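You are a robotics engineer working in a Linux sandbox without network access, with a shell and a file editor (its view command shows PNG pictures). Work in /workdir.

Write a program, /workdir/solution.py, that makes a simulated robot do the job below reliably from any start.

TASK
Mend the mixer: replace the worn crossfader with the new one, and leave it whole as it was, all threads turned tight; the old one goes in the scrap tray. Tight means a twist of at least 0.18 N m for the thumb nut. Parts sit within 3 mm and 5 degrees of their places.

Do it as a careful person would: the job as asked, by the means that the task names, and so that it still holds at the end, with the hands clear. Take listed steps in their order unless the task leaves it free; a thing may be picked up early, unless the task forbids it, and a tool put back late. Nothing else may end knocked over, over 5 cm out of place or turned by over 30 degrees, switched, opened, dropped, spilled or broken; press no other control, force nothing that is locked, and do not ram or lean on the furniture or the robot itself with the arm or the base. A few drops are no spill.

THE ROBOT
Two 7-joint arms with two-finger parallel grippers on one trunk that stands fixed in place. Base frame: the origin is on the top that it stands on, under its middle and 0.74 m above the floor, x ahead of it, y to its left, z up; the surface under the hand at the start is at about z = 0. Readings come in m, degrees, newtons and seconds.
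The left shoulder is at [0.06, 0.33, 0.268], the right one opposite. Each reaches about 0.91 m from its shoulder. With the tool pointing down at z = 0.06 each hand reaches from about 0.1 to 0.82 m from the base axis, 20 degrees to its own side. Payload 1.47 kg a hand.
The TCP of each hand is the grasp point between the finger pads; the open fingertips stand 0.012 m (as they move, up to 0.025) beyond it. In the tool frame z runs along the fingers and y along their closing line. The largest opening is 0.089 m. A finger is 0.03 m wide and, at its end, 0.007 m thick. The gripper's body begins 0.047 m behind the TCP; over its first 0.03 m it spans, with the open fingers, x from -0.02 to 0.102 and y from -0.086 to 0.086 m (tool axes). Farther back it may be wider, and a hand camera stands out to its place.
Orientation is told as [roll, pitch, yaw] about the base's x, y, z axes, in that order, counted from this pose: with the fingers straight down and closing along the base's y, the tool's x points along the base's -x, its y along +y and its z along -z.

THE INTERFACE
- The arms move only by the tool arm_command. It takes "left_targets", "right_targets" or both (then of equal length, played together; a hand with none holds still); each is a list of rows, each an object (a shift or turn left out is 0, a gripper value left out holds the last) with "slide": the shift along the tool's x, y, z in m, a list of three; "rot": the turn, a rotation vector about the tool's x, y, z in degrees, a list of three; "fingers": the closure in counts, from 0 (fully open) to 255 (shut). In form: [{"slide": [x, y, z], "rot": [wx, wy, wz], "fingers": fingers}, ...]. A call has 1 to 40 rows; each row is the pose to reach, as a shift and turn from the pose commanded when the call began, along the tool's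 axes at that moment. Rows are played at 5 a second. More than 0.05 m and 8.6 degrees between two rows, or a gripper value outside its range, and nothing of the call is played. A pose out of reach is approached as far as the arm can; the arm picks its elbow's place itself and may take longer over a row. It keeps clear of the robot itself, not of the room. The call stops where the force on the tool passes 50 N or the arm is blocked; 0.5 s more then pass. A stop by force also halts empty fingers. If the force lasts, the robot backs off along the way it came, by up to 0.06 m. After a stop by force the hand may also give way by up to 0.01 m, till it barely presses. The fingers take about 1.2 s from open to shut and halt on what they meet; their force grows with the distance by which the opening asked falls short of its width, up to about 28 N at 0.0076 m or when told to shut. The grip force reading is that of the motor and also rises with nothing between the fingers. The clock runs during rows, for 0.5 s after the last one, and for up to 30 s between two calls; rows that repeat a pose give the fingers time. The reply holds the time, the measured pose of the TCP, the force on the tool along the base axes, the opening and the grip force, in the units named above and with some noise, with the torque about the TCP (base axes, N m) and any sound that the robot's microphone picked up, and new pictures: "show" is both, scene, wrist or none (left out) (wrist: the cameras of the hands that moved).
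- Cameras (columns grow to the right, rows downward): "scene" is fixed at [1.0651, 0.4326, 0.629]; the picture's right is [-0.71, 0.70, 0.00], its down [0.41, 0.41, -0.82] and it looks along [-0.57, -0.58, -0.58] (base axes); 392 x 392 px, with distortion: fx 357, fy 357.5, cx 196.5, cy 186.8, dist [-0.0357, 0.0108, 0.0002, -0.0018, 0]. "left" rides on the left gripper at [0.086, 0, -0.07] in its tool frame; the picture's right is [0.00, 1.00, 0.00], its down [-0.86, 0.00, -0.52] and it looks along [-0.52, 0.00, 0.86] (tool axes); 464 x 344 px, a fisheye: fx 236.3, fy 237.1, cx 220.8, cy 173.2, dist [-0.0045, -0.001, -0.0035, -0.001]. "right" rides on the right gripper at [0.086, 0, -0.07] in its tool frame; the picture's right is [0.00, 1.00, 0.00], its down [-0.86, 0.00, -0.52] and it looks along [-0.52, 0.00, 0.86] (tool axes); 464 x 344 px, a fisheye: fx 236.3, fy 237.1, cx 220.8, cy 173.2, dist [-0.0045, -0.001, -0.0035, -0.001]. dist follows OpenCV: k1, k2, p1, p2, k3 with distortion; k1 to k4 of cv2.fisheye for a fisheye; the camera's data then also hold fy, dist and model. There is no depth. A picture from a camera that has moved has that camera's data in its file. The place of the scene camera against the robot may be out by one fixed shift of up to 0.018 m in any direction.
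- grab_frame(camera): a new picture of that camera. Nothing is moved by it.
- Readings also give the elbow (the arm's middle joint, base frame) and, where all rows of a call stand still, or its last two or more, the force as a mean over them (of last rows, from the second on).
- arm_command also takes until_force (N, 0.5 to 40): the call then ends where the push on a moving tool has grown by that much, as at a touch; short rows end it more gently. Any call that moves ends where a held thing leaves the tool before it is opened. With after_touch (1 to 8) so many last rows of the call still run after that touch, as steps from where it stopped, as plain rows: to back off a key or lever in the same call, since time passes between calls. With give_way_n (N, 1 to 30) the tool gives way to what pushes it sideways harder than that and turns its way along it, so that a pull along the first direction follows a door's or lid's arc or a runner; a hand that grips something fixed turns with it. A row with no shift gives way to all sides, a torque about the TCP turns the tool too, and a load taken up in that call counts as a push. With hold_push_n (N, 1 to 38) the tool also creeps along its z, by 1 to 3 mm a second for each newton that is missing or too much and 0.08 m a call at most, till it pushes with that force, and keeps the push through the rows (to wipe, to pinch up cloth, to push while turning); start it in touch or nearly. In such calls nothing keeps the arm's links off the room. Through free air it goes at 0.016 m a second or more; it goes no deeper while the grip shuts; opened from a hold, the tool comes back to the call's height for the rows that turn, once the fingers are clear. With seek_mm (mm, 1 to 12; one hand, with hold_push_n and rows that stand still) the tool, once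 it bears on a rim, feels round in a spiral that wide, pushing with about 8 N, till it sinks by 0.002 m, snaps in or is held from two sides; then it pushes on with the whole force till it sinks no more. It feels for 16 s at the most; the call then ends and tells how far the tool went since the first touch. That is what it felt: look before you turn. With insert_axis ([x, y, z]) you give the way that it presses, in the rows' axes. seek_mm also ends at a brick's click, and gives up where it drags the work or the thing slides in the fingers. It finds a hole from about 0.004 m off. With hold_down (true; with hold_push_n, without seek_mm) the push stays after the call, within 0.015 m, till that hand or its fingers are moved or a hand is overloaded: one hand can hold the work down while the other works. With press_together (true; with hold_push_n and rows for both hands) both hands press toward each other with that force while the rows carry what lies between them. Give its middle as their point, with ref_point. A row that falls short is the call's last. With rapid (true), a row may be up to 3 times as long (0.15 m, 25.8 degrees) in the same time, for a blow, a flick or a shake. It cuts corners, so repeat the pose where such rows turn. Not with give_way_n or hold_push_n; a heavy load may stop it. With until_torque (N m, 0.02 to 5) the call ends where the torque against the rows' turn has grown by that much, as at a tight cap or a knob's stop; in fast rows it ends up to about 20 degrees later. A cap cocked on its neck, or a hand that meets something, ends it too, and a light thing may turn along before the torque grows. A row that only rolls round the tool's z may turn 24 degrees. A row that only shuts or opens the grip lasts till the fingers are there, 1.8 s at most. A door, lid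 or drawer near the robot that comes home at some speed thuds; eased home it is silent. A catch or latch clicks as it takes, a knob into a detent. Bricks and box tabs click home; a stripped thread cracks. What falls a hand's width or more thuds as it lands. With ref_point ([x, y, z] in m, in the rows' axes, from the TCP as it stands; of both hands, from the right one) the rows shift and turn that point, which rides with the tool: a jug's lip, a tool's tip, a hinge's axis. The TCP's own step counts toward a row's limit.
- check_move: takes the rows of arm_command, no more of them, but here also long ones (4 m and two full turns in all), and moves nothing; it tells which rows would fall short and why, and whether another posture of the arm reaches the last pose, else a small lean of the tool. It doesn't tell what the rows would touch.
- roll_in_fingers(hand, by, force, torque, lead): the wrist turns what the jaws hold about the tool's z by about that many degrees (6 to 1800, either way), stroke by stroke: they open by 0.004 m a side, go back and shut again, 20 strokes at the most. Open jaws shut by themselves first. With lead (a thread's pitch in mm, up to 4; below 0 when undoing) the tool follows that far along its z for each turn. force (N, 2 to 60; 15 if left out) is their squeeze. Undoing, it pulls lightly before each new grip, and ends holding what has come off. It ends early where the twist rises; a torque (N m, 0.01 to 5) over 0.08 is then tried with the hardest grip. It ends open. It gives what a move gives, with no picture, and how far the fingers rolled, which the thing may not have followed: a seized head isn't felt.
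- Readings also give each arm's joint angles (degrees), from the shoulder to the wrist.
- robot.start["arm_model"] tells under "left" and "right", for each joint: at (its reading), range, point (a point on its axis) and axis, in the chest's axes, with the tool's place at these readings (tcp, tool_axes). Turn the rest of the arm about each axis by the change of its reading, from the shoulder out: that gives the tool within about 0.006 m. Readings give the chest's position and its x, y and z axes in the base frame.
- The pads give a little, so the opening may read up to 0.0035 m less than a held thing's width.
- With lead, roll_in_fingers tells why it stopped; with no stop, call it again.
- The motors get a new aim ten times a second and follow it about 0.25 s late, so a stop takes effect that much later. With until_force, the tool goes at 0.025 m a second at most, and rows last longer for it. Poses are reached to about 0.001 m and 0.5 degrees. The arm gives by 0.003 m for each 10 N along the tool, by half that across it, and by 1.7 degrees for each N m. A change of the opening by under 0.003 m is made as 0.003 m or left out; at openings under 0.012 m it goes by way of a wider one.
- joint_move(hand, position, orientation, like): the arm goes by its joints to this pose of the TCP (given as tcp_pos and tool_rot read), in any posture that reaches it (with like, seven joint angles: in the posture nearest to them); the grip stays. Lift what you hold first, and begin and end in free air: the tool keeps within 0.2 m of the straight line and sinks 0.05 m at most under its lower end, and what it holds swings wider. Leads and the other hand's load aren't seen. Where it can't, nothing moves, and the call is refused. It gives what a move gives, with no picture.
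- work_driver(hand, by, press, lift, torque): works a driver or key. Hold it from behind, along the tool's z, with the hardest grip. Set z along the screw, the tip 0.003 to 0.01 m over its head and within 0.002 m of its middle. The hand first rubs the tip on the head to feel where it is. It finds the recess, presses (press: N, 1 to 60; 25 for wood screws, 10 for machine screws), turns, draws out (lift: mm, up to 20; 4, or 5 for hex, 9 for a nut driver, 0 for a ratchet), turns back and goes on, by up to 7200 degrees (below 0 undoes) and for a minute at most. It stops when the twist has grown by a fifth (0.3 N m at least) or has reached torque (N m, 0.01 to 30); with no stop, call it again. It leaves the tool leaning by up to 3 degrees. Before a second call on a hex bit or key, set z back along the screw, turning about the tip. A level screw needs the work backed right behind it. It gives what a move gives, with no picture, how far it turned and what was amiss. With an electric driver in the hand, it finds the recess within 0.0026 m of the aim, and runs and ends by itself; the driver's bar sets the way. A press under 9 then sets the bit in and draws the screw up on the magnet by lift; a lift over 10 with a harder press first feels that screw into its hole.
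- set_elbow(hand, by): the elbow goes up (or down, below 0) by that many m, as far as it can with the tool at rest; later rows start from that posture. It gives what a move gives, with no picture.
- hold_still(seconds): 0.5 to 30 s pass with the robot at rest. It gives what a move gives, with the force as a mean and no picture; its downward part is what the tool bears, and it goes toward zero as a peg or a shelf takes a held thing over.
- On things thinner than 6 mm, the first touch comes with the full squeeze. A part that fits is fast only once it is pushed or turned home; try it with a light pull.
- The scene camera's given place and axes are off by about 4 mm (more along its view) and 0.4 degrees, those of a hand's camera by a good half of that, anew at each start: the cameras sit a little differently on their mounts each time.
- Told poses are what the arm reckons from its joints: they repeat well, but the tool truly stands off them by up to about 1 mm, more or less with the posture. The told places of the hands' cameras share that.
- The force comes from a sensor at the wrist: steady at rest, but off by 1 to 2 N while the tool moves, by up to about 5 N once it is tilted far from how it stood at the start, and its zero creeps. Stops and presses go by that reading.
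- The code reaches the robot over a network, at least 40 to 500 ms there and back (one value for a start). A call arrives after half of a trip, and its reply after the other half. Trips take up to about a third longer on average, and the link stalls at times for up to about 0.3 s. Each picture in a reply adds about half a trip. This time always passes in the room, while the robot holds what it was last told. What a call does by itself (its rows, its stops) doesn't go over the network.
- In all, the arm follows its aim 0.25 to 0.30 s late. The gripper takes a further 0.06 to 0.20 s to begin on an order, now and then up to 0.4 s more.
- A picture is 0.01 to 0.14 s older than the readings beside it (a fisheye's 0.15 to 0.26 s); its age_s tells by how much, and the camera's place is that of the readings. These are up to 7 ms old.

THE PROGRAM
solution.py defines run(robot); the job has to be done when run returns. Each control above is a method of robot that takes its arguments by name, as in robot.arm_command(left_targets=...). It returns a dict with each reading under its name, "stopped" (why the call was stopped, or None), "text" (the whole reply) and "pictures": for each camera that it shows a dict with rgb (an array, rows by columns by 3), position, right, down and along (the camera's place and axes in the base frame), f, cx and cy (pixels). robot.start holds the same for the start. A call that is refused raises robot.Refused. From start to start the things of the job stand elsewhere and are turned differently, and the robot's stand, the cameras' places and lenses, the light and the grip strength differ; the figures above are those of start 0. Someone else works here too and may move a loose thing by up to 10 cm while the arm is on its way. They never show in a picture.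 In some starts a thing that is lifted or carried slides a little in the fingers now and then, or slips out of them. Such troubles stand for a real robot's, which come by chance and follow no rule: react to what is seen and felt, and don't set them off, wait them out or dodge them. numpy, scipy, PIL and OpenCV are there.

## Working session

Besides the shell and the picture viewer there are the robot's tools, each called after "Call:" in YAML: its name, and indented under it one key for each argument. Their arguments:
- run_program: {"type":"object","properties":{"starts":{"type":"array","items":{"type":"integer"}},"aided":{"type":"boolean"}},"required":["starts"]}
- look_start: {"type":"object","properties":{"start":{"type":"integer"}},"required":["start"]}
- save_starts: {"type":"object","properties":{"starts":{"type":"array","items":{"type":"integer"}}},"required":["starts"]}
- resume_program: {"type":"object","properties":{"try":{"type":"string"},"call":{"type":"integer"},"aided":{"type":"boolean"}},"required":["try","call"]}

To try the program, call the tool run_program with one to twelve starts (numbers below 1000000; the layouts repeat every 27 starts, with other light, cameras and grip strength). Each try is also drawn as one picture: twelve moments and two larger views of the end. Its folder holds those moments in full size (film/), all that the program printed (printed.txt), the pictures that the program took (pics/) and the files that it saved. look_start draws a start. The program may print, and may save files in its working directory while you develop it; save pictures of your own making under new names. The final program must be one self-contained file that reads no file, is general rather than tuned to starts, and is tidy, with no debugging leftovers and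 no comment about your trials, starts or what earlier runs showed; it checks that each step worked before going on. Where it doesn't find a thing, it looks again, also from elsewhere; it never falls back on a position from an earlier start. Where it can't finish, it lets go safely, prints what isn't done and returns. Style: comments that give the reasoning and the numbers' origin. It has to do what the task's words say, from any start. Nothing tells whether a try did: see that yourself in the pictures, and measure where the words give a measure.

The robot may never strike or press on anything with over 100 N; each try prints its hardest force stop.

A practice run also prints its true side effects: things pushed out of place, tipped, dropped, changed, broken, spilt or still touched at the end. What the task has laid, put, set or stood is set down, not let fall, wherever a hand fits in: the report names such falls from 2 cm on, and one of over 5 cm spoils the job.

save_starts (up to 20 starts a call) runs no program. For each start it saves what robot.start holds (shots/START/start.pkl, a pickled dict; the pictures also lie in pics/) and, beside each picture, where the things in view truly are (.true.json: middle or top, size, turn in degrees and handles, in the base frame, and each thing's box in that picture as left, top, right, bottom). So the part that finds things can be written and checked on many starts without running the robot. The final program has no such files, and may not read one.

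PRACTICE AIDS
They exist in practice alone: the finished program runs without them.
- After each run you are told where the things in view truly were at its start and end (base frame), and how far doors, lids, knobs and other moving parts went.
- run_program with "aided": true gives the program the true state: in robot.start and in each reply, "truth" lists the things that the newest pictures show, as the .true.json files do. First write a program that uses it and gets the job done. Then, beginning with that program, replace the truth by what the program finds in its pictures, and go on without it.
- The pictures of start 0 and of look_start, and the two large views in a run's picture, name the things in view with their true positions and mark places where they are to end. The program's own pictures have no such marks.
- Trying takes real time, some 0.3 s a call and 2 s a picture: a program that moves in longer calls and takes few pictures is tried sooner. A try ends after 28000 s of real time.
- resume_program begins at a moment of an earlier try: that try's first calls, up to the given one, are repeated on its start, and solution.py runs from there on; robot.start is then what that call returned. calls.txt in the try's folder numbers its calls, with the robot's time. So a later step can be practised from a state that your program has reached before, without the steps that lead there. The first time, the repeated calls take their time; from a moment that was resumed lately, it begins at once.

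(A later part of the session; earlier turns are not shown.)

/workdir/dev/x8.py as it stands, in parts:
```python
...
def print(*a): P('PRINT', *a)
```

Call:
run_program:
  starts: [236,237,238,239,240,241,242,243,244,245,246,247]
  aided: false

```text
start 236: the program ran to its end; ended at 1155 s after 487 calls; force stops 0; side effects: none; picture: runs/047_start236/film.png
truly, at the start (base frame, m): scratch mixer middle [0.638, 0.173, 0.045], turned 38.0 degrees; fader plate middle [0.676, 0.124, 0.085], turned 38.0 degrees; new crossfader middle [0.59, -0.047, 0.009], turned 175.0 degrees; thumb nut middle [0.635, 0.054, 0.082], turned 38.0 degrees; thumb nut middle [0.755, 0.148, 0.082], turned 38.0 degrees; channel fader cap middle [0.618, 0.124, 0.086], turned 38.0 degrees; channel fader cap middle [0.69, 0.181, 0.086], turned 38.0 degrees; crossfader cap middle [0.694, 0.102, 0.086], turned 38.0 degrees; scrap top [0.55, -0.21, 0.004], turned 90.0 degrees; leaflet middle [0.283, 0.01, 0.133], turned 89.0 degrees; scrap tray middle [0.55, -0.21, 0.015], turned 90.0 degrees
truly, at the end (base frame, m): scratch mixer middle [0.638, 0.173, 0.045], turned 38.0 degrees; fader plate middle [0.677, 0.125, 0.085], turned 38.0 degrees; new crossfader middle [0.694, 0.102, 0.063], turned 38.0 degrees; thumb nut middle [0.635, 0.054, 0.082], turned 54.0 degrees; thumb nut middle [0.755, 0.148, 0.082], turned 123.0 degrees; channel fader cap middle [0.618, 0.124, 0.086], turned 38.0 degrees; channel fader cap middle [0.69, 0.181, 0.086], turned 38.0 degrees; crossfader cap middle [0.694, 0.102, 0.086], turned 39.0 degrees; worn crossfader middle [0.531, -0.211, 0.013], turned -88.0 degrees; scrap top [0.55, -0.21, 0.004], turned 90.0 degrees
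The crossfader is replaced.

start 237: the program ran to its end; ended at 1179 s after 576 calls; force stops 0; side effects: none; picture: runs/047_start237/film.png
truly, at the start (base frame, m): scratch mixer middle [0.601, 0.099, 0.045], turned 63.0 degrees; fader plate middle [0.656, 0.071, 0.085], turned 63.0 degrees; new crossfader middle [0.779, -0.164, 0.009], turned -160.0 degrees; thumb nut middle [0.648, -0.01, 0.082], turned 63.0 degrees; thumb nut middle [0.718, 0.125, 0.082], turned 63.0 degrees; channel fader cap middle [0.603, 0.046, 0.086], turned 63.0 degrees; channel fader cap middle [0.645, 0.128, 0.086], turned 63.0 degrees; crossfader cap middle [0.681, 0.058, 0.086], turned 63.0 degrees; scrap top [0.526, -0.181, 0.004], turned -164.0 degrees; leaflet middle [0.306, -0.008, 0.133], turned 85.0 degrees; scrap tray middle [0.526, -0.181, 0.015], turned -164.0 degrees
truly, at the end (base frame, m): scratch mixer middle [0.601, 0.099, 0.045], turned 63.0 degrees; fader plate middle [0.656, 0.072, 0.085], turned 63.0 degrees; new crossfader middle [0.681, 0.058, 0.063], turned 63.0 degrees; thumb nut middle [0.648, -0.01, 0.082], turned 64.0 degrees; thumb nut middle [0.717, 0.125, 0.082], turned 78.0 degrees; channel fader cap middle [0.603, 0.047, 0.086], turned 63.0 degrees; channel fader cap middle [0.645, 0.128, 0.086], turned 63.0 degrees; crossfader cap middle [0.681, 0.058, 0.086], turned 63.0 degrees; worn crossfader middle [0.528, -0.18, 0.028], turned 16.0 degrees; scrap top [0.526, -0.181, 0.004], turned -164.0 degrees
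The crossfader is replaced.

start 238: the program ran to its end; ended at 1157 s after 493 calls; force stops 0; side effects: none; picture: runs/047_start238/film.png
truly, at the start (base frame, m): scratch mixer middle [0.585, 0.052, 0.045], turned 73.0 degrees; fader plate middle [0.644, 0.034, 0.085], turned 73.0 degrees; new crossfader middle [0.777, -0.149, 0.009], turned -127.0 degrees; thumb nut middle [0.651, -0.048, 0.082], turned 73.0 degrees; thumb nut middle [0.696, 0.097, 0.082], turned 73.0 degrees; channel fader cap middle [0.596, 0.001, 0.086], turned 73.0 degrees; channel fader cap middle [0.624, 0.088, 0.086], turned 73.0 degrees; crossfader cap middle [0.671, 0.025, 0.086], turned 73.0 degrees; scrap top [0.55, -0.21, 0.004], turned 90.0 degrees; leaflet middle [0.281, -0.024, 0.133], turned 90.0 degrees; scrap tray middle [0.55, -0.21, 0.015], turned 90.0 degrees
truly, at the end (base frame, m): scratch mixer middle [0.585, 0.053, 0.045], turned 73.0 degrees; fader plate middle [0.644, 0.035, 0.085], turned 72.0 degrees; new crossfader middle [0.671, 0.026, 0.063], turned 73.0 degrees; thumb nut middle [0.65, -0.047, 0.082], turned 87.0 degrees; thumb nut middle [0.695, 0.098, 0.082], turned 39.0 degrees; channel fader cap middle [0.596, 0.001, 0.086], turned 72.0 degrees; channel fader cap middle [0.623, 0.089, 0.086], turned 72.0 degrees; crossfader cap middle [0.671, 0.026, 0.086], turned 72.0 degrees; worn crossfader middle [0.538, -0.211, 0.013], turned 89.0 degrees; scrap top [0.55, -0.21, 0.004], turned 90.0 degrees
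The crossfader is replaced.

start 239: the program ran to its end; ended at 962 s after 479 calls; force stops 0; side effects: none; picture: runs/047_start239/film.png
truly, at the start (base frame, m): scratch mixer middle [0.58, 0.197, 0.045], turned 121.0 degrees; fader plate middle [0.634, 0.228, 0.085], turned 121.0 degrees; new crossfader middle [0.768, -0.193, 0.009], turned -14.0 degrees; thumb nut middle [0.698, 0.178, 0.082], turned 121.0 degrees; thumb nut middle [0.621, 0.309, 0.082], turned 121.0 degrees; channel fader cap middle [0.626, 0.17, 0.086], turned 121.0 degrees; channel fader cap middle [0.579, 0.249, 0.086], turned 121.0 degrees; crossfader cap middle [0.658, 0.243, 0.086], turned 121.0 degrees; scrap top [0.55, -0.11, 0.004], turned 90.0 degrees; leaflet middle [0.266, 0.253, 0.133], turned 92.0 degrees; scrap tray middle [0.55, -0.11, 0.015], turned 90.0 degrees; packing block middle [0.7, -0.09, 0.007], turned 90.0 degrees
truly, at the end (base frame, m): scratch mixer middle [0.579, 0.197, 0.045], turned 121.0 degrees; fader plate middle [0.632, 0.229, 0.085], turned 121.0 degrees; new crossfader middle [0.657, 0.244, 0.063], turned 121.0 degrees; thumb nut middle [0.697, 0.18, 0.082], turned 88.0 degrees; thumb nut middle [0.619, 0.31, 0.082], turned 51.0 degrees; channel fader cap middle [0.625, 0.171, 0.086], turned 121.0 degrees; channel fader cap middle [0.578, 0.25, 0.086], turned 121.0 degrees; crossfader cap middle [0.656, 0.244, 0.086], turned 121.0 degrees; worn crossfader middle [0.549, -0.111, 0.028], turned 88.0 degrees; scrap top [0.55, -0.11, 0.004], turned 90.0 degrees; leaflet middle [0.266, 0.253, 0.133], turned 92.0 degrees
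The crossfader is replaced.

start 240: the program ran to its end; ended at 1765 s after 713 calls; force stops 0; side effects: none; picture: runs/047_start240/film.png
truly, at the start (base frame, m): scratch mixer middle [0.649, 0.151, 0.045], turned 37.0 degrees; fader plate middle [0.686, 0.101, 0.085], turned 37.0 degrees; new crossfader middle [0.687, -0.096, 0.009], turned 106.0 degrees; thumb nut middle [0.643, 0.032, 0.082], turned 37.0 degrees; thumb nut middle [0.765, 0.122, 0.082], turned 37.0 degrees; channel fader cap middle [0.628, 0.103, 0.086], turned 37.0 degrees; channel fader cap middle [0.701, 0.157, 0.086], turned 37.0 degrees; crossfader cap middle [0.703, 0.079, 0.086], turned 37.0 degrees; scrap top [0.536, -0.124, 0.004], turned 2.0 degrees; leaflet middle [0.297, 0.014, 0.133], turned 84.0 degrees; packing block middle [0.7, -0.19, 0.007], turned 90.0 degrees; scrap tray middle [0.536, -0.124, 0.015], turned 2.0 degrees
truly, at the end (base frame, m): scratch mixer middle [0.649, 0.151, 0.045], turned 36.0 degrees; fader plate middle [0.686, 0.102, 0.085], turned 36.0 degrees; new crossfader middle [0.702, 0.078, 0.063], turned 36.0 degrees; thumb nut middle [0.642, 0.032, 0.082], turned 14.0 degrees; thumb nut middle [0.764, 0.122, 0.082], turned 69.0 degrees; channel fader cap middle [0.627, 0.102, 0.086], turned 37.0 degrees; channel fader cap middle [0.701, 0.157, 0.086], turned 36.0 degrees; crossfader cap middle [0.702, 0.078, 0.086], turned 36.0 degrees; worn crossfader middle [0.539, -0.123, 0.028], turned 0.0 degrees; scrap top [0.536, -0.124, 0.004], turned 2.0 degrees
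Trying again: the fader plate slipped from the fingers
The crossfader is replaced.

start 241: the program ran to its end; ended at 1595 s after 634 calls; force stops 0; side effects: none; picture: runs/047_start241/film.png
truly, at the start (base frame, m): scratch mixer middle [0.231, -0.105, 0.045], turned -97.0 degrees; fader plate middle [0.169, -0.098, 0.085], turned -97.0 degrees; new crossfader middle [0.123, 0.211, 0.009], turned 34.0 degrees; thumb nut middle [0.149, -0.018, 0.082], turned -97.0 degrees; thumb nut middle [0.13, -0.169, 0.082], turned -97.0 degrees; channel fader cap middle [0.211, -0.056, 0.086], turned -97.0 degrees; channel fader cap middle [0.199, -0.148, 0.086], turned -97.0 degrees; crossfader cap middle [0.141, -0.094, 0.086], turned -97.0 degrees; worn crossfader middle [0.141, -0.094, 0.063], turned -97.0 degrees; scrap top [0.25, 0.11, 0.004], turned -90.0 degrees; leaflet middle [0.515, -0.169, 0.133], turned -91.0 degrees; scrap tray middle [0.25, 0.11, 0.015], turned -90.0 degrees; packing block middle [0.1, 0.09, 0.007], turned -90.0 degrees
truly, at the end (base frame, m): scratch mixer middle [0.231, -0.106, 0.045], turned -97.0 degrees; fader plate middle [0.169, -0.098, 0.085], turned -97.0 degrees; new crossfader middle [0.142, -0.095, 0.063], turned -97.0 degrees; thumb nut middle [0.149, -0.019, 0.082], turned -90.0 degrees; thumb nut middle [0.13, -0.17, 0.082], turned -121.0 degrees; channel fader cap middle [0.21, -0.057, 0.086], turned -97.0 degrees; channel fader cap middle [0.2, -0.148, 0.086], turned -96.0 degrees; crossfader cap middle [0.141, -0.095, 0.086], turned -97.0 degrees; worn crossfader middle [0.249, 0.115, 0.028], turned -88.0 degrees; scrap top [0.25, 0.11, 0.004], turned -90.0 degrees; leaflet middle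 [0.515, -0.169, 0.133], turned -91.0 degrees
The crossfader is replaced.

start 242: the program ran to its end; ended at 1077 s after 485 calls; force stops 0; side effects: none; picture: runs/047_start242/film.png
truly, at the start (base frame, m): scratch mixer middle [0.608, 0.174, 0.045], turned 36.0 degrees; fader plate middle [0.644, 0.124, 0.085], turned 36.0 degrees; new crossfader middle [0.778, -0.077, 0.009], turned -53.0 degrees; thumb nut middle [0.6, 0.055, 0.082], turned 36.0 degrees; thumb nut middle [0.723, 0.145, 0.082], turned 36.0 degrees; channel fader cap middle [0.586, 0.126, 0.086], turned 36.0 degrees; channel fader cap middle [0.66, 0.18, 0.086], turned 36.0 degrees; crossfader cap middle [0.66, 0.101, 0.086], turned 36.0 degrees; scrap top [0.518, -0.079, 0.004], turned -1.0 degrees; leaflet middle [0.295, 0.025, 0.133], turned 85.0 degrees; scrap tray middle [0.518, -0.079, 0.015], turned -1.0 degrees
truly, at the end (base frame, m): scratch mixer middle [0.608, 0.175, 0.045], turned 36.0 degrees; fader plate middle [0.645, 0.124, 0.085], turned 36.0 degrees; new crossfader middle [0.661, 0.102, 0.063], turned 36.0 degrees; thumb nut middle [0.601, 0.055, 0.082], turned 38.0 degrees; thumb nut middle [0.723, 0.145, 0.082], turned -33.0 degrees; channel fader cap middle [0.586, 0.126, 0.086], turned 36.0 degrees; channel fader cap middle [0.66, 0.181, 0.086], turned 36.0 degrees; crossfader cap middle [0.661, 0.102, 0.086], turned 37.0 degrees; worn crossfader middle [0.518, -0.079, 0.028], turned -4.0 degrees; scrap top [0.518, -0.079, 0.004], turned -1.0 degrees
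Trying again: the fader plate slipped from the fingers
The crossfader is replaced.

start 243: the program ran to its end; ended at 1369 s after 661 calls; force stops 0; side effects: none; picture: runs/047_start243/film.png
truly, at the start (base frame, m): scratch mixer middle [0.598, 0.093, 0.045], turned 144.0 degrees; fader plate middle [0.634, 0.144, 0.085], turned 144.0 degrees; new crossfader middle [0.584, -0.15, 0.009], turned -137.0 degrees; thumb nut middle [0.713, 0.123, 0.082], turned 144.0 degrees; thumb nut middle [0.59, 0.213, 0.082], turned 144.0 degrees; channel fader cap middle [0.65, 0.088, 0.086], turned 144.0 degrees; channel fader cap middle [0.576, 0.141, 0.086], turned 144.0 degrees; crossfader cap middle [0.651, 0.166, 0.086], turned 144.0 degrees; scrap top [0.55, -0.31, 0.004], turned 90.0 degrees; leaflet middle [0.294, -0.052, 0.133], turned 83.0 degrees; scrap tray middle [0.55, -0.31, 0.015], turned 90.0 degrees
truly, at the end (base frame, m): scratch mixer middle [0.598, 0.094, 0.045], turned 144.0 degrees; fader plate middle [0.635, 0.144, 0.085], turned 144.0 degrees; new crossfader middle [0.651, 0.167, 0.063], turned 144.0 degrees; thumb nut middle [0.713, 0.124, 0.082], turned -177.0 degrees; thumb nut middle [0.59, 0.213, 0.082], turned 42.0 degrees; channel fader cap middle [0.65, 0.088, 0.086], turned 144.0 degrees; channel fader cap middle [0.576, 0.142, 0.086], turned 145.0 degrees; crossfader cap middle [0.651, 0.167, 0.086], turned 144.0 degrees; worn crossfader middle [0.544, -0.312, 0.013], turned -93.0 degrees; scrap top [0.55, -0.31, 0.004], turned 90.0 degrees; scrap tray middle [0.55, -0.31, 0.015], turned 90.0 degrees
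Trying again: the thumb nut slipped from the fingers
Trying again: the thumb nut does not come to rest where it should
Trying again: the fingers did not close on the thumb nut
The crossfader is replaced.

start 244: the program ran to its end; ended at 1048 s after 496 calls; force stops 0; side effects: none; picture: runs/047_start244/film.png
truly, at the start (base frame, m): scratch mixer middle [0.601, 0.23, 0.045], turned 136.0 degrees; fader plate middle [0.645, 0.275, 0.085], turned 136.0 degrees; new crossfader middle [0.629, -0.334, 0.009], turned -121.0 degrees; thumb nut middle [0.72, 0.243, 0.082], turned 136.0 degrees; thumb nut middle [0.611, 0.349, 0.082], turned 136.0 degrees; channel fader cap middle [0.653, 0.217, 0.086], turned 136.0 degrees; channel fader cap middle [0.587, 0.281, 0.086], turned 136.0 degrees; crossfader cap middle [0.664, 0.295, 0.086], turned 136.0 degrees; scrap top [0.569, -0.14, 0.004], turned 41.0 degrees; leaflet middle [0.274, 0.012, 0.133], turned 88.0 degrees; scrap tray middle [0.569, -0.14, 0.015], turned 41.0 degrees
truly, at the end (base frame, m): scratch mixer middle [0.601, 0.23, 0.045], turned 136.0 degrees; fader plate middle [0.645, 0.274, 0.085], turned 136.0 degrees; new crossfader middle [0.664, 0.295, 0.063], turned 136.0 degrees; thumb nut middle [0.72, 0.243, 0.082], turned 128.0 degrees; thumb nut middle [0.611, 0.349, 0.082], turned 133.0 degrees; channel fader cap middle [0.653, 0.217, 0.086], turned 136.0 degrees; channel fader cap middle [0.587, 0.281, 0.086], turned 137.0 degrees; crossfader cap middle [0.664, 0.295, 0.086], turned 136.0 degrees; worn crossfader middle [0.569, -0.144, 0.028], turned 40.0 degrees; scrap top [0.569, -0.14, 0.004], turned 41.0 degrees
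Trying again: the thumb nut slipped from the fingers
The crossfader is replaced.

start 245: the program ran to its end; ended at 1094 s after 557 calls; force stops 0; side effects: none; picture: runs/047_start245/film.png
truly, at the start (base frame, m): scratch mixer middle [0.574, 0.269, 0.045], turned 59.0 degrees; fader plate middle [0.627, 0.237, 0.085], turned 59.0 degrees; new crossfader middle [0.745, -0.188, 0.009], turned -63.0 degrees; thumb nut middle [0.614, 0.157, 0.082], turned 59.0 degrees; thumb nut middle [0.692, 0.287, 0.082], turned 59.0 degrees; channel fader cap middle [0.573, 0.216, 0.086], turned 59.0 degrees; channel fader cap middle [0.62, 0.295, 0.086], turned 59.0 degrees; crossfader cap middle [0.652, 0.223, 0.086], turned 59.0 degrees; scrap top [0.565, -0.05, 0.004], turned 70.0 degrees; leaflet middle [0.284, 0.155, 0.133], turned 89.0 degrees; scrap tray middle [0.565, -0.05, 0.015], turned 70.0 degrees; packing block middle [0.7, -0.09, 0.007], turned 90.0 degrees
truly, at the end (base frame, m): scratch mixer middle [0.574, 0.269, 0.045], turned 59.0 degrees; fader plate middle [0.626, 0.237, 0.085], turned 59.0 degrees; new crossfader middle [0.651, 0.223, 0.063], turned 59.0 degrees; thumb nut middle [0.613, 0.156, 0.082], turned 74.0 degrees; thumb nut middle [0.692, 0.287, 0.082], turned 27.0 degrees; channel fader cap middle [0.572, 0.216, 0.086], turned 59.0 degrees; channel fader cap middle [0.62, 0.295, 0.086], turned 59.0 degrees; crossfader cap middle [0.651, 0.222, 0.086], turned 59.0 degrees; worn crossfader middle [0.567, -0.048, 0.028], turned 72.0 degrees; scrap top [0.565, -0.05, 0.004], turned 70.0 degrees
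The crossfader is replaced.

start 246: the program ran to its end; ended at 1117 s after 528 calls; force stops 0; side effects: none; picture: runs/047_start246/film.png
truly, at the start (base frame, m): scratch mixer middle [0.549, 0.025, 0.045], turned 112.0 degrees; fader plate middle [0.607, 0.049, 0.085], turned 112.0 degrees; new crossfader middle [0.799, -0.005, 0.009], turned -168.0 degrees; thumb nut middle [0.663, -0.01, 0.082], turned 112.0 degrees; thumb nut middle [0.606, 0.13, 0.082], turned 112.0 degrees; channel fader cap middle [0.591, -0.008, 0.086], turned 112.0 degrees; channel fader cap middle [0.556, 0.077, 0.086], turned 112.0 degrees; crossfader cap middle [0.633, 0.059, 0.086], turned 112.0 degrees; scrap top [0.55, -0.21, 0.004], turned 90.0 degrees; leaflet middle [0.262, 0.063, 0.133], turned 89.0 degrees; scrap tray middle [0.55, -0.21, 0.015], turned 90.0 degrees; packing block middle [0.7, -0.19, 0.007], turned 90.0 degrees
truly, at the end (base frame, m): scratch mixer middle [0.547, 0.025, 0.045], turned 113.0 degrees; fader plate middle [0.604, 0.049, 0.085], turned 113.0 degrees; new crossfader middle [0.63, 0.06, 0.063], turned 113.0 degrees; thumb nut middle [0.662, -0.009, 0.082], turned 109.0 degrees; thumb nut middle [0.602, 0.131, 0.082], turned 110.0 degrees; channel fader cap middle [0.589, -0.007, 0.086], turned 113.0 degrees; channel fader cap middle [0.553, 0.078, 0.086], turned 113.0 degrees; crossfader cap middle [0.63, 0.06, 0.086], turned 113.0 degrees; worn crossfader middle [0.535, -0.21, 0.013], turned 88.0 degrees; scrap top [0.55, -0.21, 0.004], turned 90.0 degrees
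The crossfader is replaced.

start 247: the program ran to its end; ended at 1675 s after 750 calls; force stops 0; side effects: none; picture: runs/047_start247/film.png
truly, at the start (base frame, m): scratch mixer middle [0.658, 0.056, 0.045], turned 119.0 degrees; fader plate middle [0.712, 0.085, 0.085], turned 119.0 degrees; new crossfader middle [0.558, -0.146, 0.009], turned 18.0 degrees; thumb nut middle [0.775, 0.033, 0.082], turned 119.0 degrees; thumb nut middle [0.702, 0.167, 0.082], turned 119.0 degrees; channel fader cap middle [0.702, 0.028, 0.086], turned 119.0 degrees; channel fader cap middle [0.658, 0.109, 0.086], turned 119.0 degrees; crossfader cap middle [0.737, 0.099, 0.086], turned 119.0 degrees; scrap top [0.55, -0.31, 0.004], turned 90.0 degrees; leaflet middle [0.288, -0.024, 0.133], turned 83.0 degrees; scrap tray middle [0.55, -0.31, 0.015], turned 90.0 degrees; packing block middle [0.7, -0.29, 0.007], turned 90.0 degrees
truly, at the end (base frame, m): scratch mixer middle [0.658, 0.056, 0.045], turned 119.0 degrees; fader plate middle [0.713, 0.085, 0.085], turned 119.0 degrees; new crossfader middle [0.737, 0.099, 0.063], turned 119.0 degrees; thumb nut middle [0.775, 0.033, 0.082], turned -178.0 degrees; thumb nut middle [0.702, 0.167, 0.082], turned 120.0 degrees; channel fader cap middle [0.703, 0.028, 0.086], turned 118.0 degrees; channel fader cap middle [0.659, 0.109, 0.086], turned 118.0 degrees; crossfader cap middle [0.737, 0.099, 0.086], turned 119.0 degrees; worn crossfader middle [0.542, -0.312, 0.013], turned -89.0 degrees; scrap top [0.55, -0.31, 0.004], turned 90.0 degrees; scrap tray middle [0.55, -0.31, 0.015], turned 90.0 degrees
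The crossfader is replaced.
```

```bash
cd /workdir && cmp solution.py dev/bak/final_c.py && ls runs/047_start243 && head -c 1500 runs/047_start243/calls.txt && echo && tail -5 runs/047_start243/calls.txt | cut -c1-400; ls dev/*.py dev/*.sh
```

```text
calls.txt
film
film.png
pics
printed.txt
solution.py
1 1.2 s arm_command
2 2.3 s arm_command
3 4.8 s arm_command
4 6.3 s joint_move
5 7.6 s arm_command
6 8.7 s arm_command
7 11.0 s arm_command
8 13.5 s arm_command
9 13.7 s grab_frame
10 16.1 s arm_command
11 16.3 s grab_frame
12 16.6 s grab_frame
13 27.3 s arm_command
14 30.4 s arm_command
15 33.3 s arm_command
16 34.4 s arm_command
17 34.5 s grab_frame
18 37.5 s arm_command
19 38.4 s arm_command
20 38.6 s grab_frame
21 41.4 s arm_command
22 42.5 s arm_command
23 42.7 s grab_frame
24 46.1 s arm_command
25 48.3 s arm_command
26 49.8 s arm_command
27 53.7 s arm_command
28 57.2 s arm_command
29 57.4 s grab_frame
30 60.4 s arm_command
31 61.5 s set_elbow
32 61.9 s grab_frame
33 64.7 s arm_command
34 65.9 s set_elbow
35 66.1 s grab_frame
36 73.3 s arm_command
37 76.0 s arm_command
38 77.0 s arm_command
39 80.0 s arm_command
40 82.7 s arm_command
41 84.2 s arm_command
42 84.4 s grab_frame
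43 88.3 s arm_command
44 91.2 s arm_command
45 93.3 s arm_command
46 94.4 s arm_command
47 97.2 s arm_command
48 100.7 s arm_command
49 101.9 s set_elbow
50 103.0 s arm_command
51 104.1 s set_elbow
52 107.1 s arm_command
53 108.2 s arm_command
54 109.4 s arm_command
55 110.5 s arm_command
56 111.4 s arm_command
57 112.3 s arm_command
58 113.2 s arm_command
59 114.2 s arm_command
60 116.6 s arm_command
61 118.6 s arm_command
62 120.6 s arm_command
63 122.2 s arm_command
64 123.1 s arm_command
65 124.0 s arm_command
66 124.9 s arm_command
67 125.1 s grab_frame
68 126.1 s arm_command
69 128.3 s arm_com
657 1360.2 s arm_command
658 1361.5 s arm_command
659 1362.8 s arm_command
660 1365.4 s arm_command
661 1368.5 s arm_command
dev/build.sh
dev/drops.py
dev/e1.py
dev/e2.py
dev/e3.py
dev/e4.py
dev/e5.py
dev/e6.py
dev/e7.py
dev/ev.py
dev/fit0.py
dev/harness.py
dev/kin0.py
dev/layouts.py
dev/lg.sh
dev/lib0.py
dev/lib1.py
dev/mock.py
dev/off.py
dev/p1.py
dev/pulls.py
dev/sheet.py
dev/sol.py
dev/sub.py
dev/t_wall.py
dev/vis0.py
dev/x1.py
dev/x2.py
dev/x3.py
dev/x4.py
dev/x5.py
dev/x6.py
dev/x7.py
dev/x8.py
```

View /workdir/runs/047_start243/film.png

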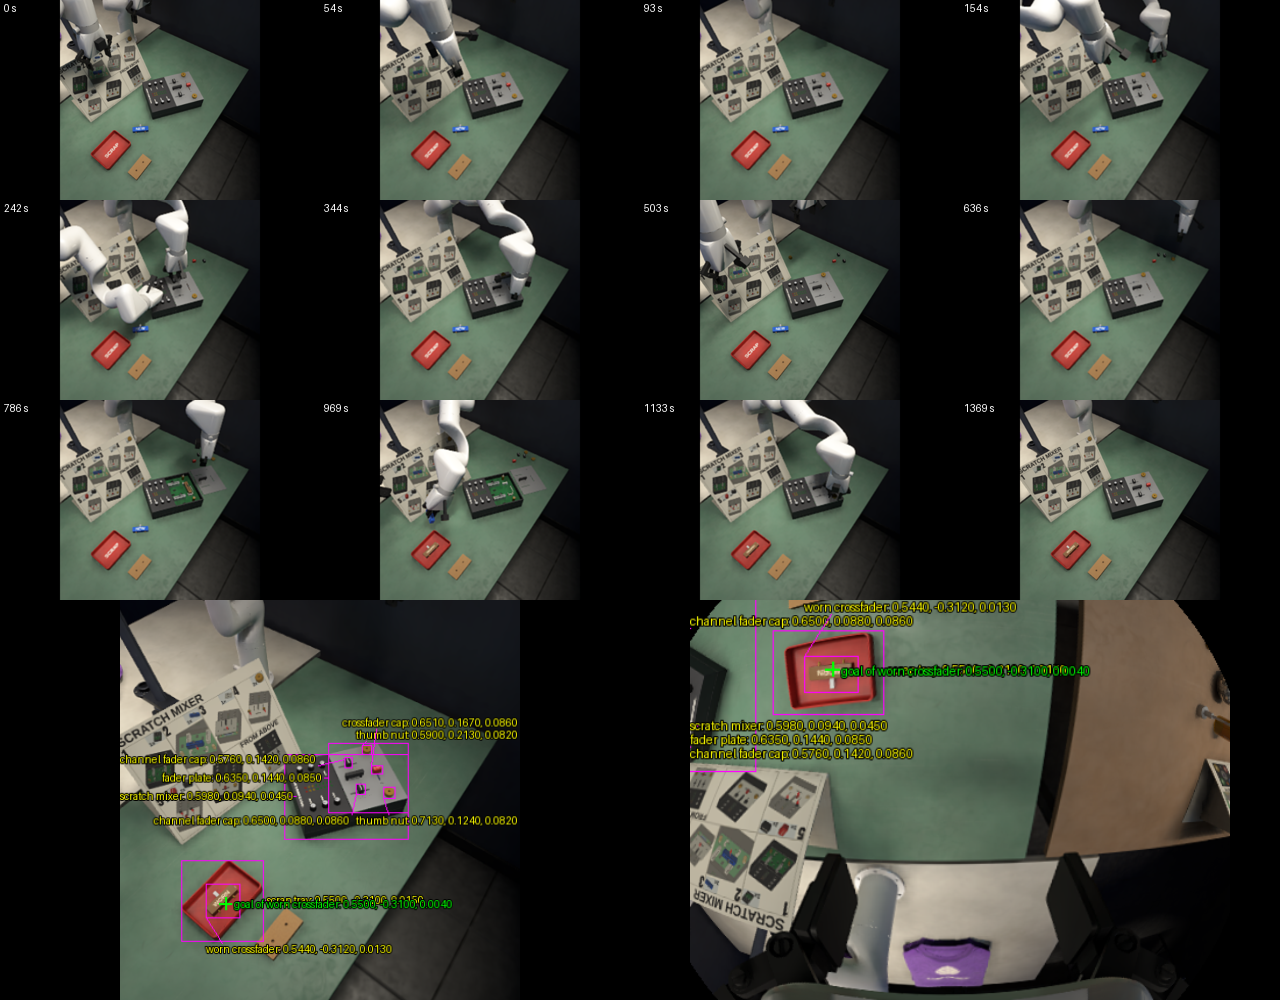

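```bash
cd /workdir && python3 - <<'E'
import cv2,numpy as np
ims=[]
for n in range(236,248):
    im=cv2.imread(f'runs/047_start{n}/film.png'); import glob
    f=sorted(glob.glob(f'runs/047_start{n}/film/*'))
    if n==236: print(f)
    last=[x for x in f if x.endswith('.png')][-1]
    a=cv2.resize(cv2.imread(last),(420,420),interpolation=cv2.INTER_CUBIC)
    a=(255*(a/255.)**.75).astype(np.uint8)
    cv2.putText(a,str(n),(6,22),0,.7,(0,255,255),2); ims.append(a)
cv2.imwrite('v/ends047.png',np.vstack([np.hstack(ims[i:i+4]) for i in (0,4,8)]))
E
for n in $(seq 236 247); do cmp -s runs/047_start$n/solution.py solution.py || echo differs $n; done
grep -n -i -E "truth|open\(|pickle|imwrite|debug|todo|trial|earlier|start [0-9]|layout|practice|sleep" solution.py; grep -n "print(" solution.py; sed -n 1,40p solution.py; grep -n "#" dev/src/a_geometry.py dev/src/c_vision.py | cut -c1-170
```

```text
['runs/047_start236/film/00_0s.png', 'runs/047_start236/film/01_43s.png', 'runs/047_start236/film/02_87s.png', 'runs/047_start236/film/03_128s.png', 'runs/047_start236/film/04_181s.png', 'runs/047_start236/film/05_254s.png', 'runs/047_start236/film/06_404s.png', 'runs/047_start236/film/07_564s.png', 'runs/047_start236/film/08_736s.png', 'runs/047_start236/film/09_865s.png', 'runs/047_start236/film/10_1014s.png', 'runs/047_start236/film/11_1155s.png']
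2147:                print('Trying again:', trouble)
2166:                print(f'The {arm.side} hand is not clear: {reason}.')
2177:        print('The crossfader is replaced.')
2179:        print(f'Stopped: {reason}. Not done:', '; '.join(name for name, *_ in steps))
"""Replace the worn crossfader of the scratch mixer.

The order is the leaflet's: caps, thumb nuts and plate come off, the worn fader goes
into the scrap tray, the new one goes in, then plate, nuts and caps go back on.

Every thing is looked at just before it is handled, and every grasp and path is checked
against a model of the scene made of boxes. Fits are found by touch. A step that goes
wrong raises Trouble and is begun again from what the cameras then show.

Lengths are mm, angles degrees, forces N, torques N m. A pose is a 4 x 4 matrix.
"""
from contextlib import suppress
from functools import cached_property, lru_cache
from itertools import chain, islice, product

import cv2
import numpy as np
from scipy.spatial import KDTree
from scipy.spatial.transform import Rotation


class Trouble(Exception):
    """A step did not go as meant; it may be tried again."""


class GiveUp(Exception):
    """The job cannot be finished."""


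# ------------------------------------------------------------------------ geometry

X, Y, Z = np.eye(3)
norm = np.linalg.norm


def unit(v):
    return v / np.maximum(norm(v, axis=-1, keepdims=True), 1e-9)


def pose(place=(0, 0, 0), axes=np.eye(3)):
dev/src/a_geometry.py:30:# ------------------------------------------------------------------------ geometry
dev/src/a_geometry.py:95:        self.frames = np.reshape(frames, (-1, 4, 4))  # these map the world into each box
dev/src/a_geometry.py:98:        self.balls = np.reshape(balls, (-1, 4))  # x, y, z, radius
dev/src/c_vision.py:3:# -------------------------------------------------------------------------- pictures
dev/src/c_vision.py:9:    tint = np.array([-0.2, -0.17])  # the usual grey green
dev/src/c_vision.py:32:        self.glaring = (self.rgb[..., 1] > 245).mean() > 0.3  # too bright to tell colours
dev/src/c_vision.py:49:        if self.fisheye:  # the lens leaves the picture's corners black
dev/src/c_vision.py:81:        coloured = ramp(shade, -1.9, -1.5)  # in the black, colour is only noise
dev/src/c_vision.py:82:        glare = 0.5 * ramp(shade, 0.25, 0.45) * (1 - table)  # shiny faces turn white: no vote either way
dev/src/c_vision.py:135:    scores = np.minimum(wanted + unwanted, 4 * wanted)  # else any hidden spot would score
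dev/src/c_vision.py:154:        image[image == 0], score = np.nan, 0  # out of sight
dev/src/c_vision.py:205:    if channel == 'shade':  # a blurred edge lies halfway in brightness, not in its log
dev/src/c_vision.py:207:    elif channel == 'brass':  # a nut's side is too dark to have a colour, so its lit top is used
dev/src/c_vision.py:217:LEVEL = (6, 6, 0, 0, 0, 4)  # how far a thing that stands level may be off: mm and degrees
dev/src/c_vision.py:218:MOUNT = (2.5, 2.5, 3, 0.25, 0.25, 0.25)  # the same for a hand's camera, from the task's text
dev/src/c_vision.py:253:        for _ in range(3):  # Gauss-Newton; wrong matches weigh little, and spread is a prior
```

View /workdir/v/ends047.png

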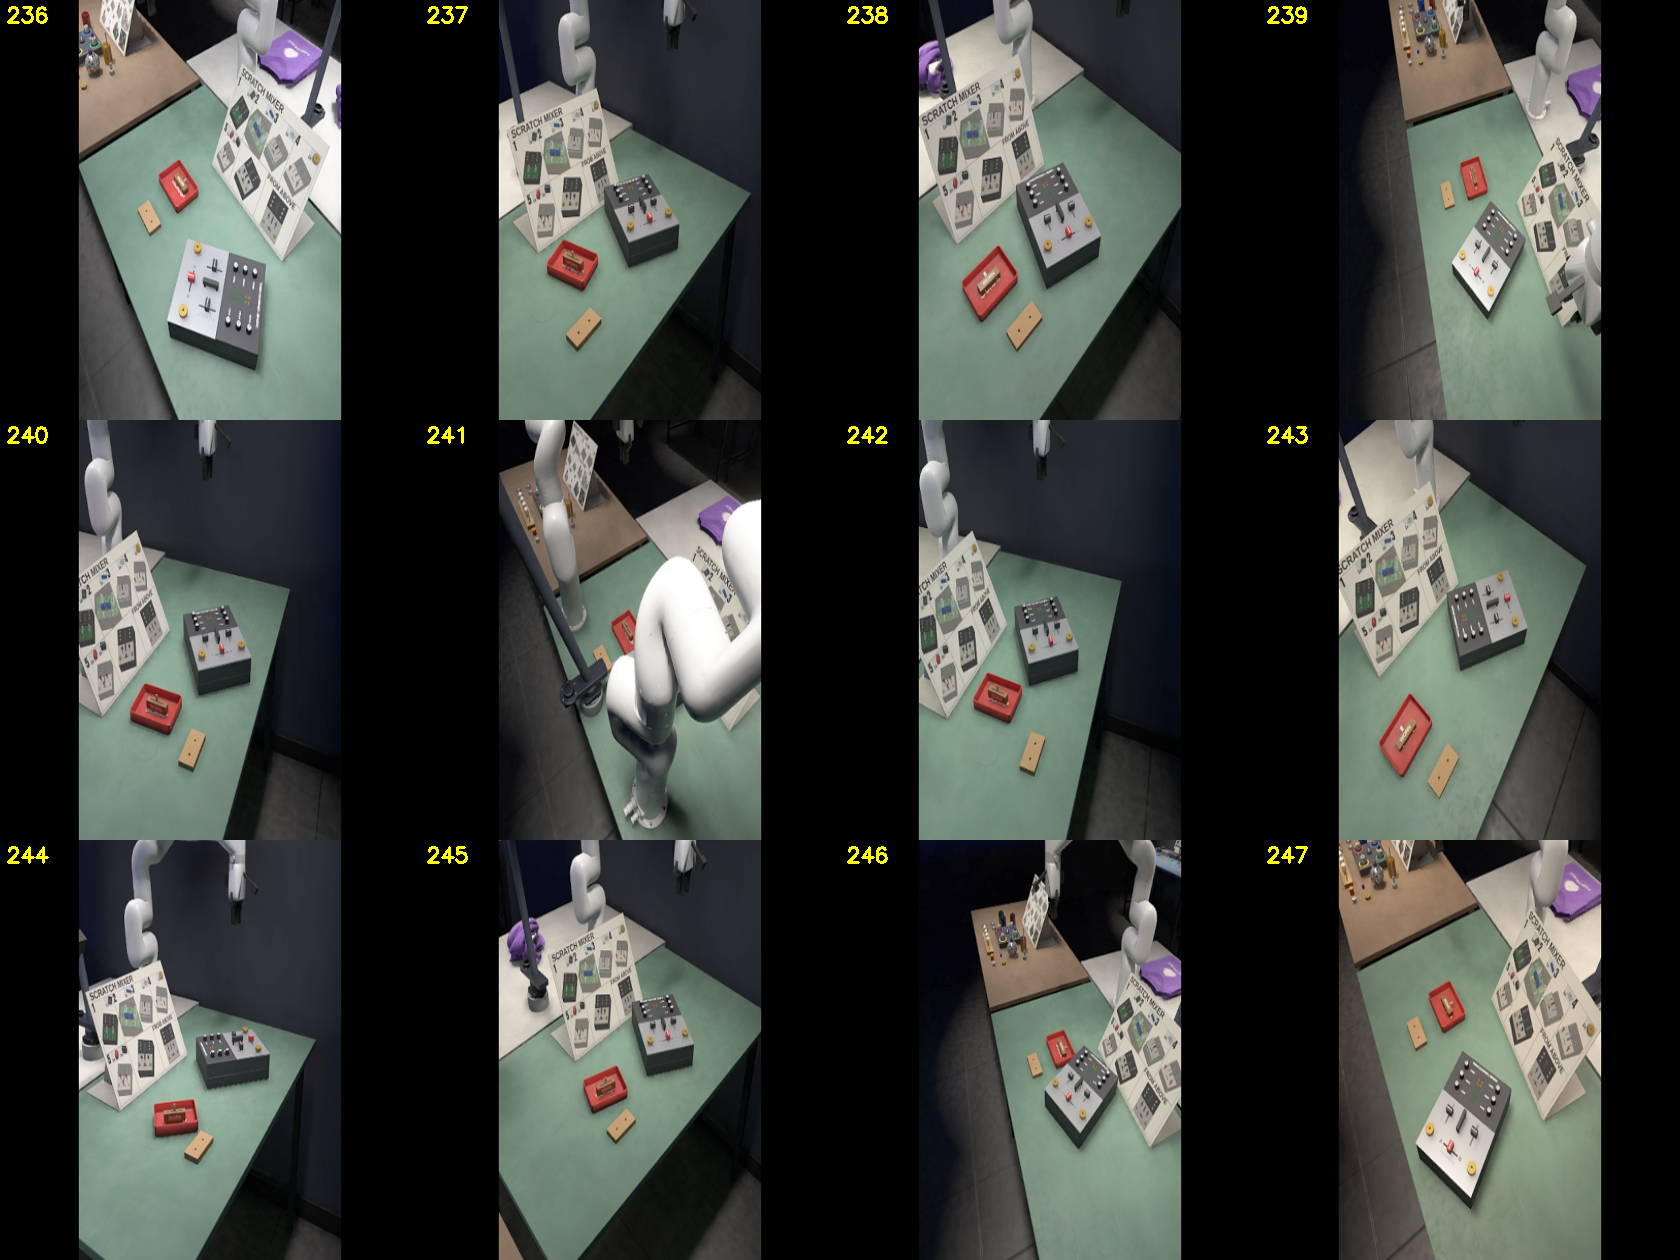

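View /workdir/runs/047_start241/film.png

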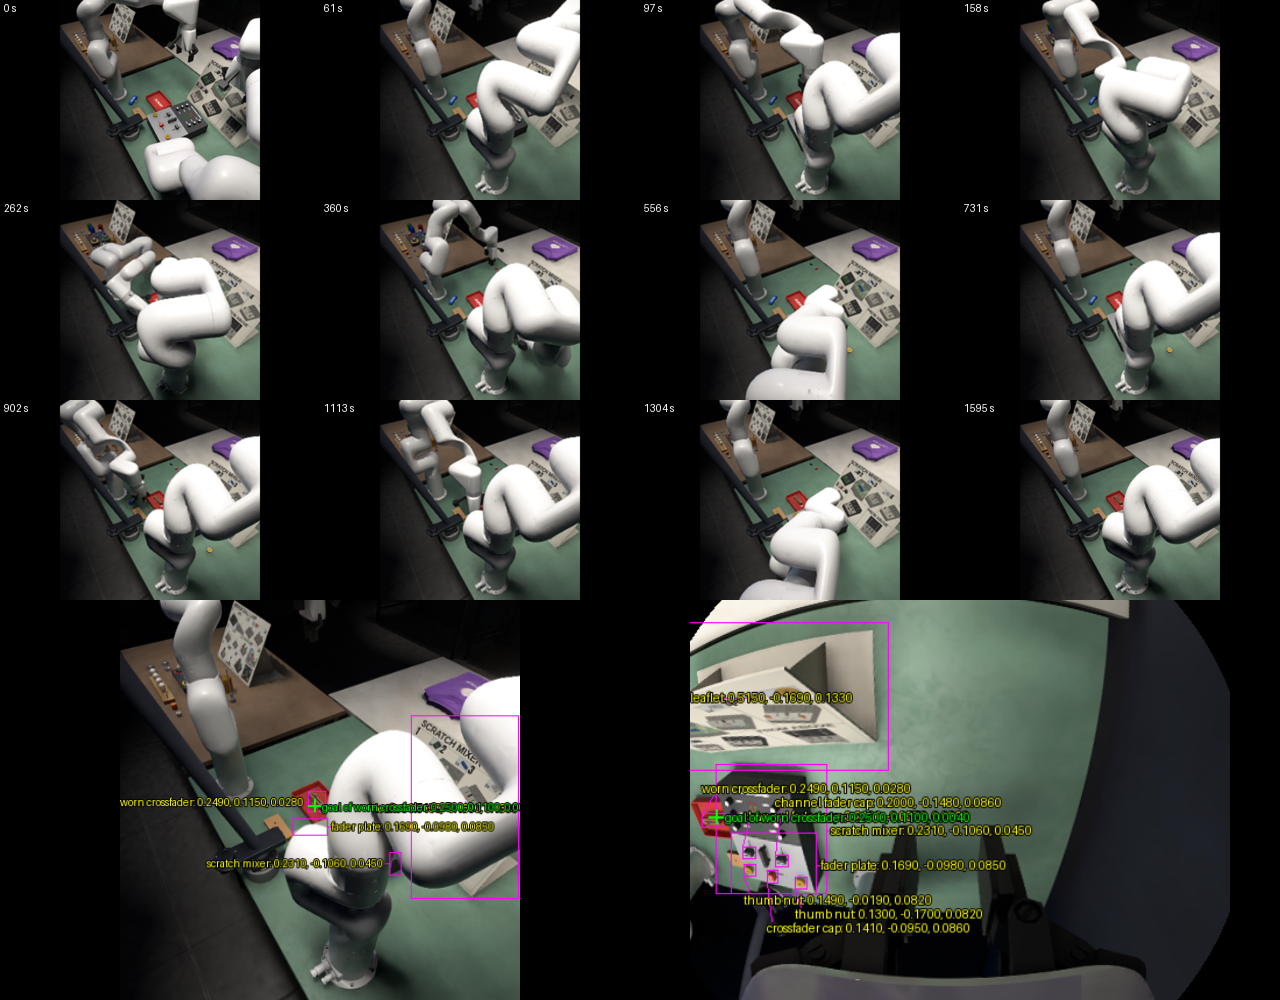

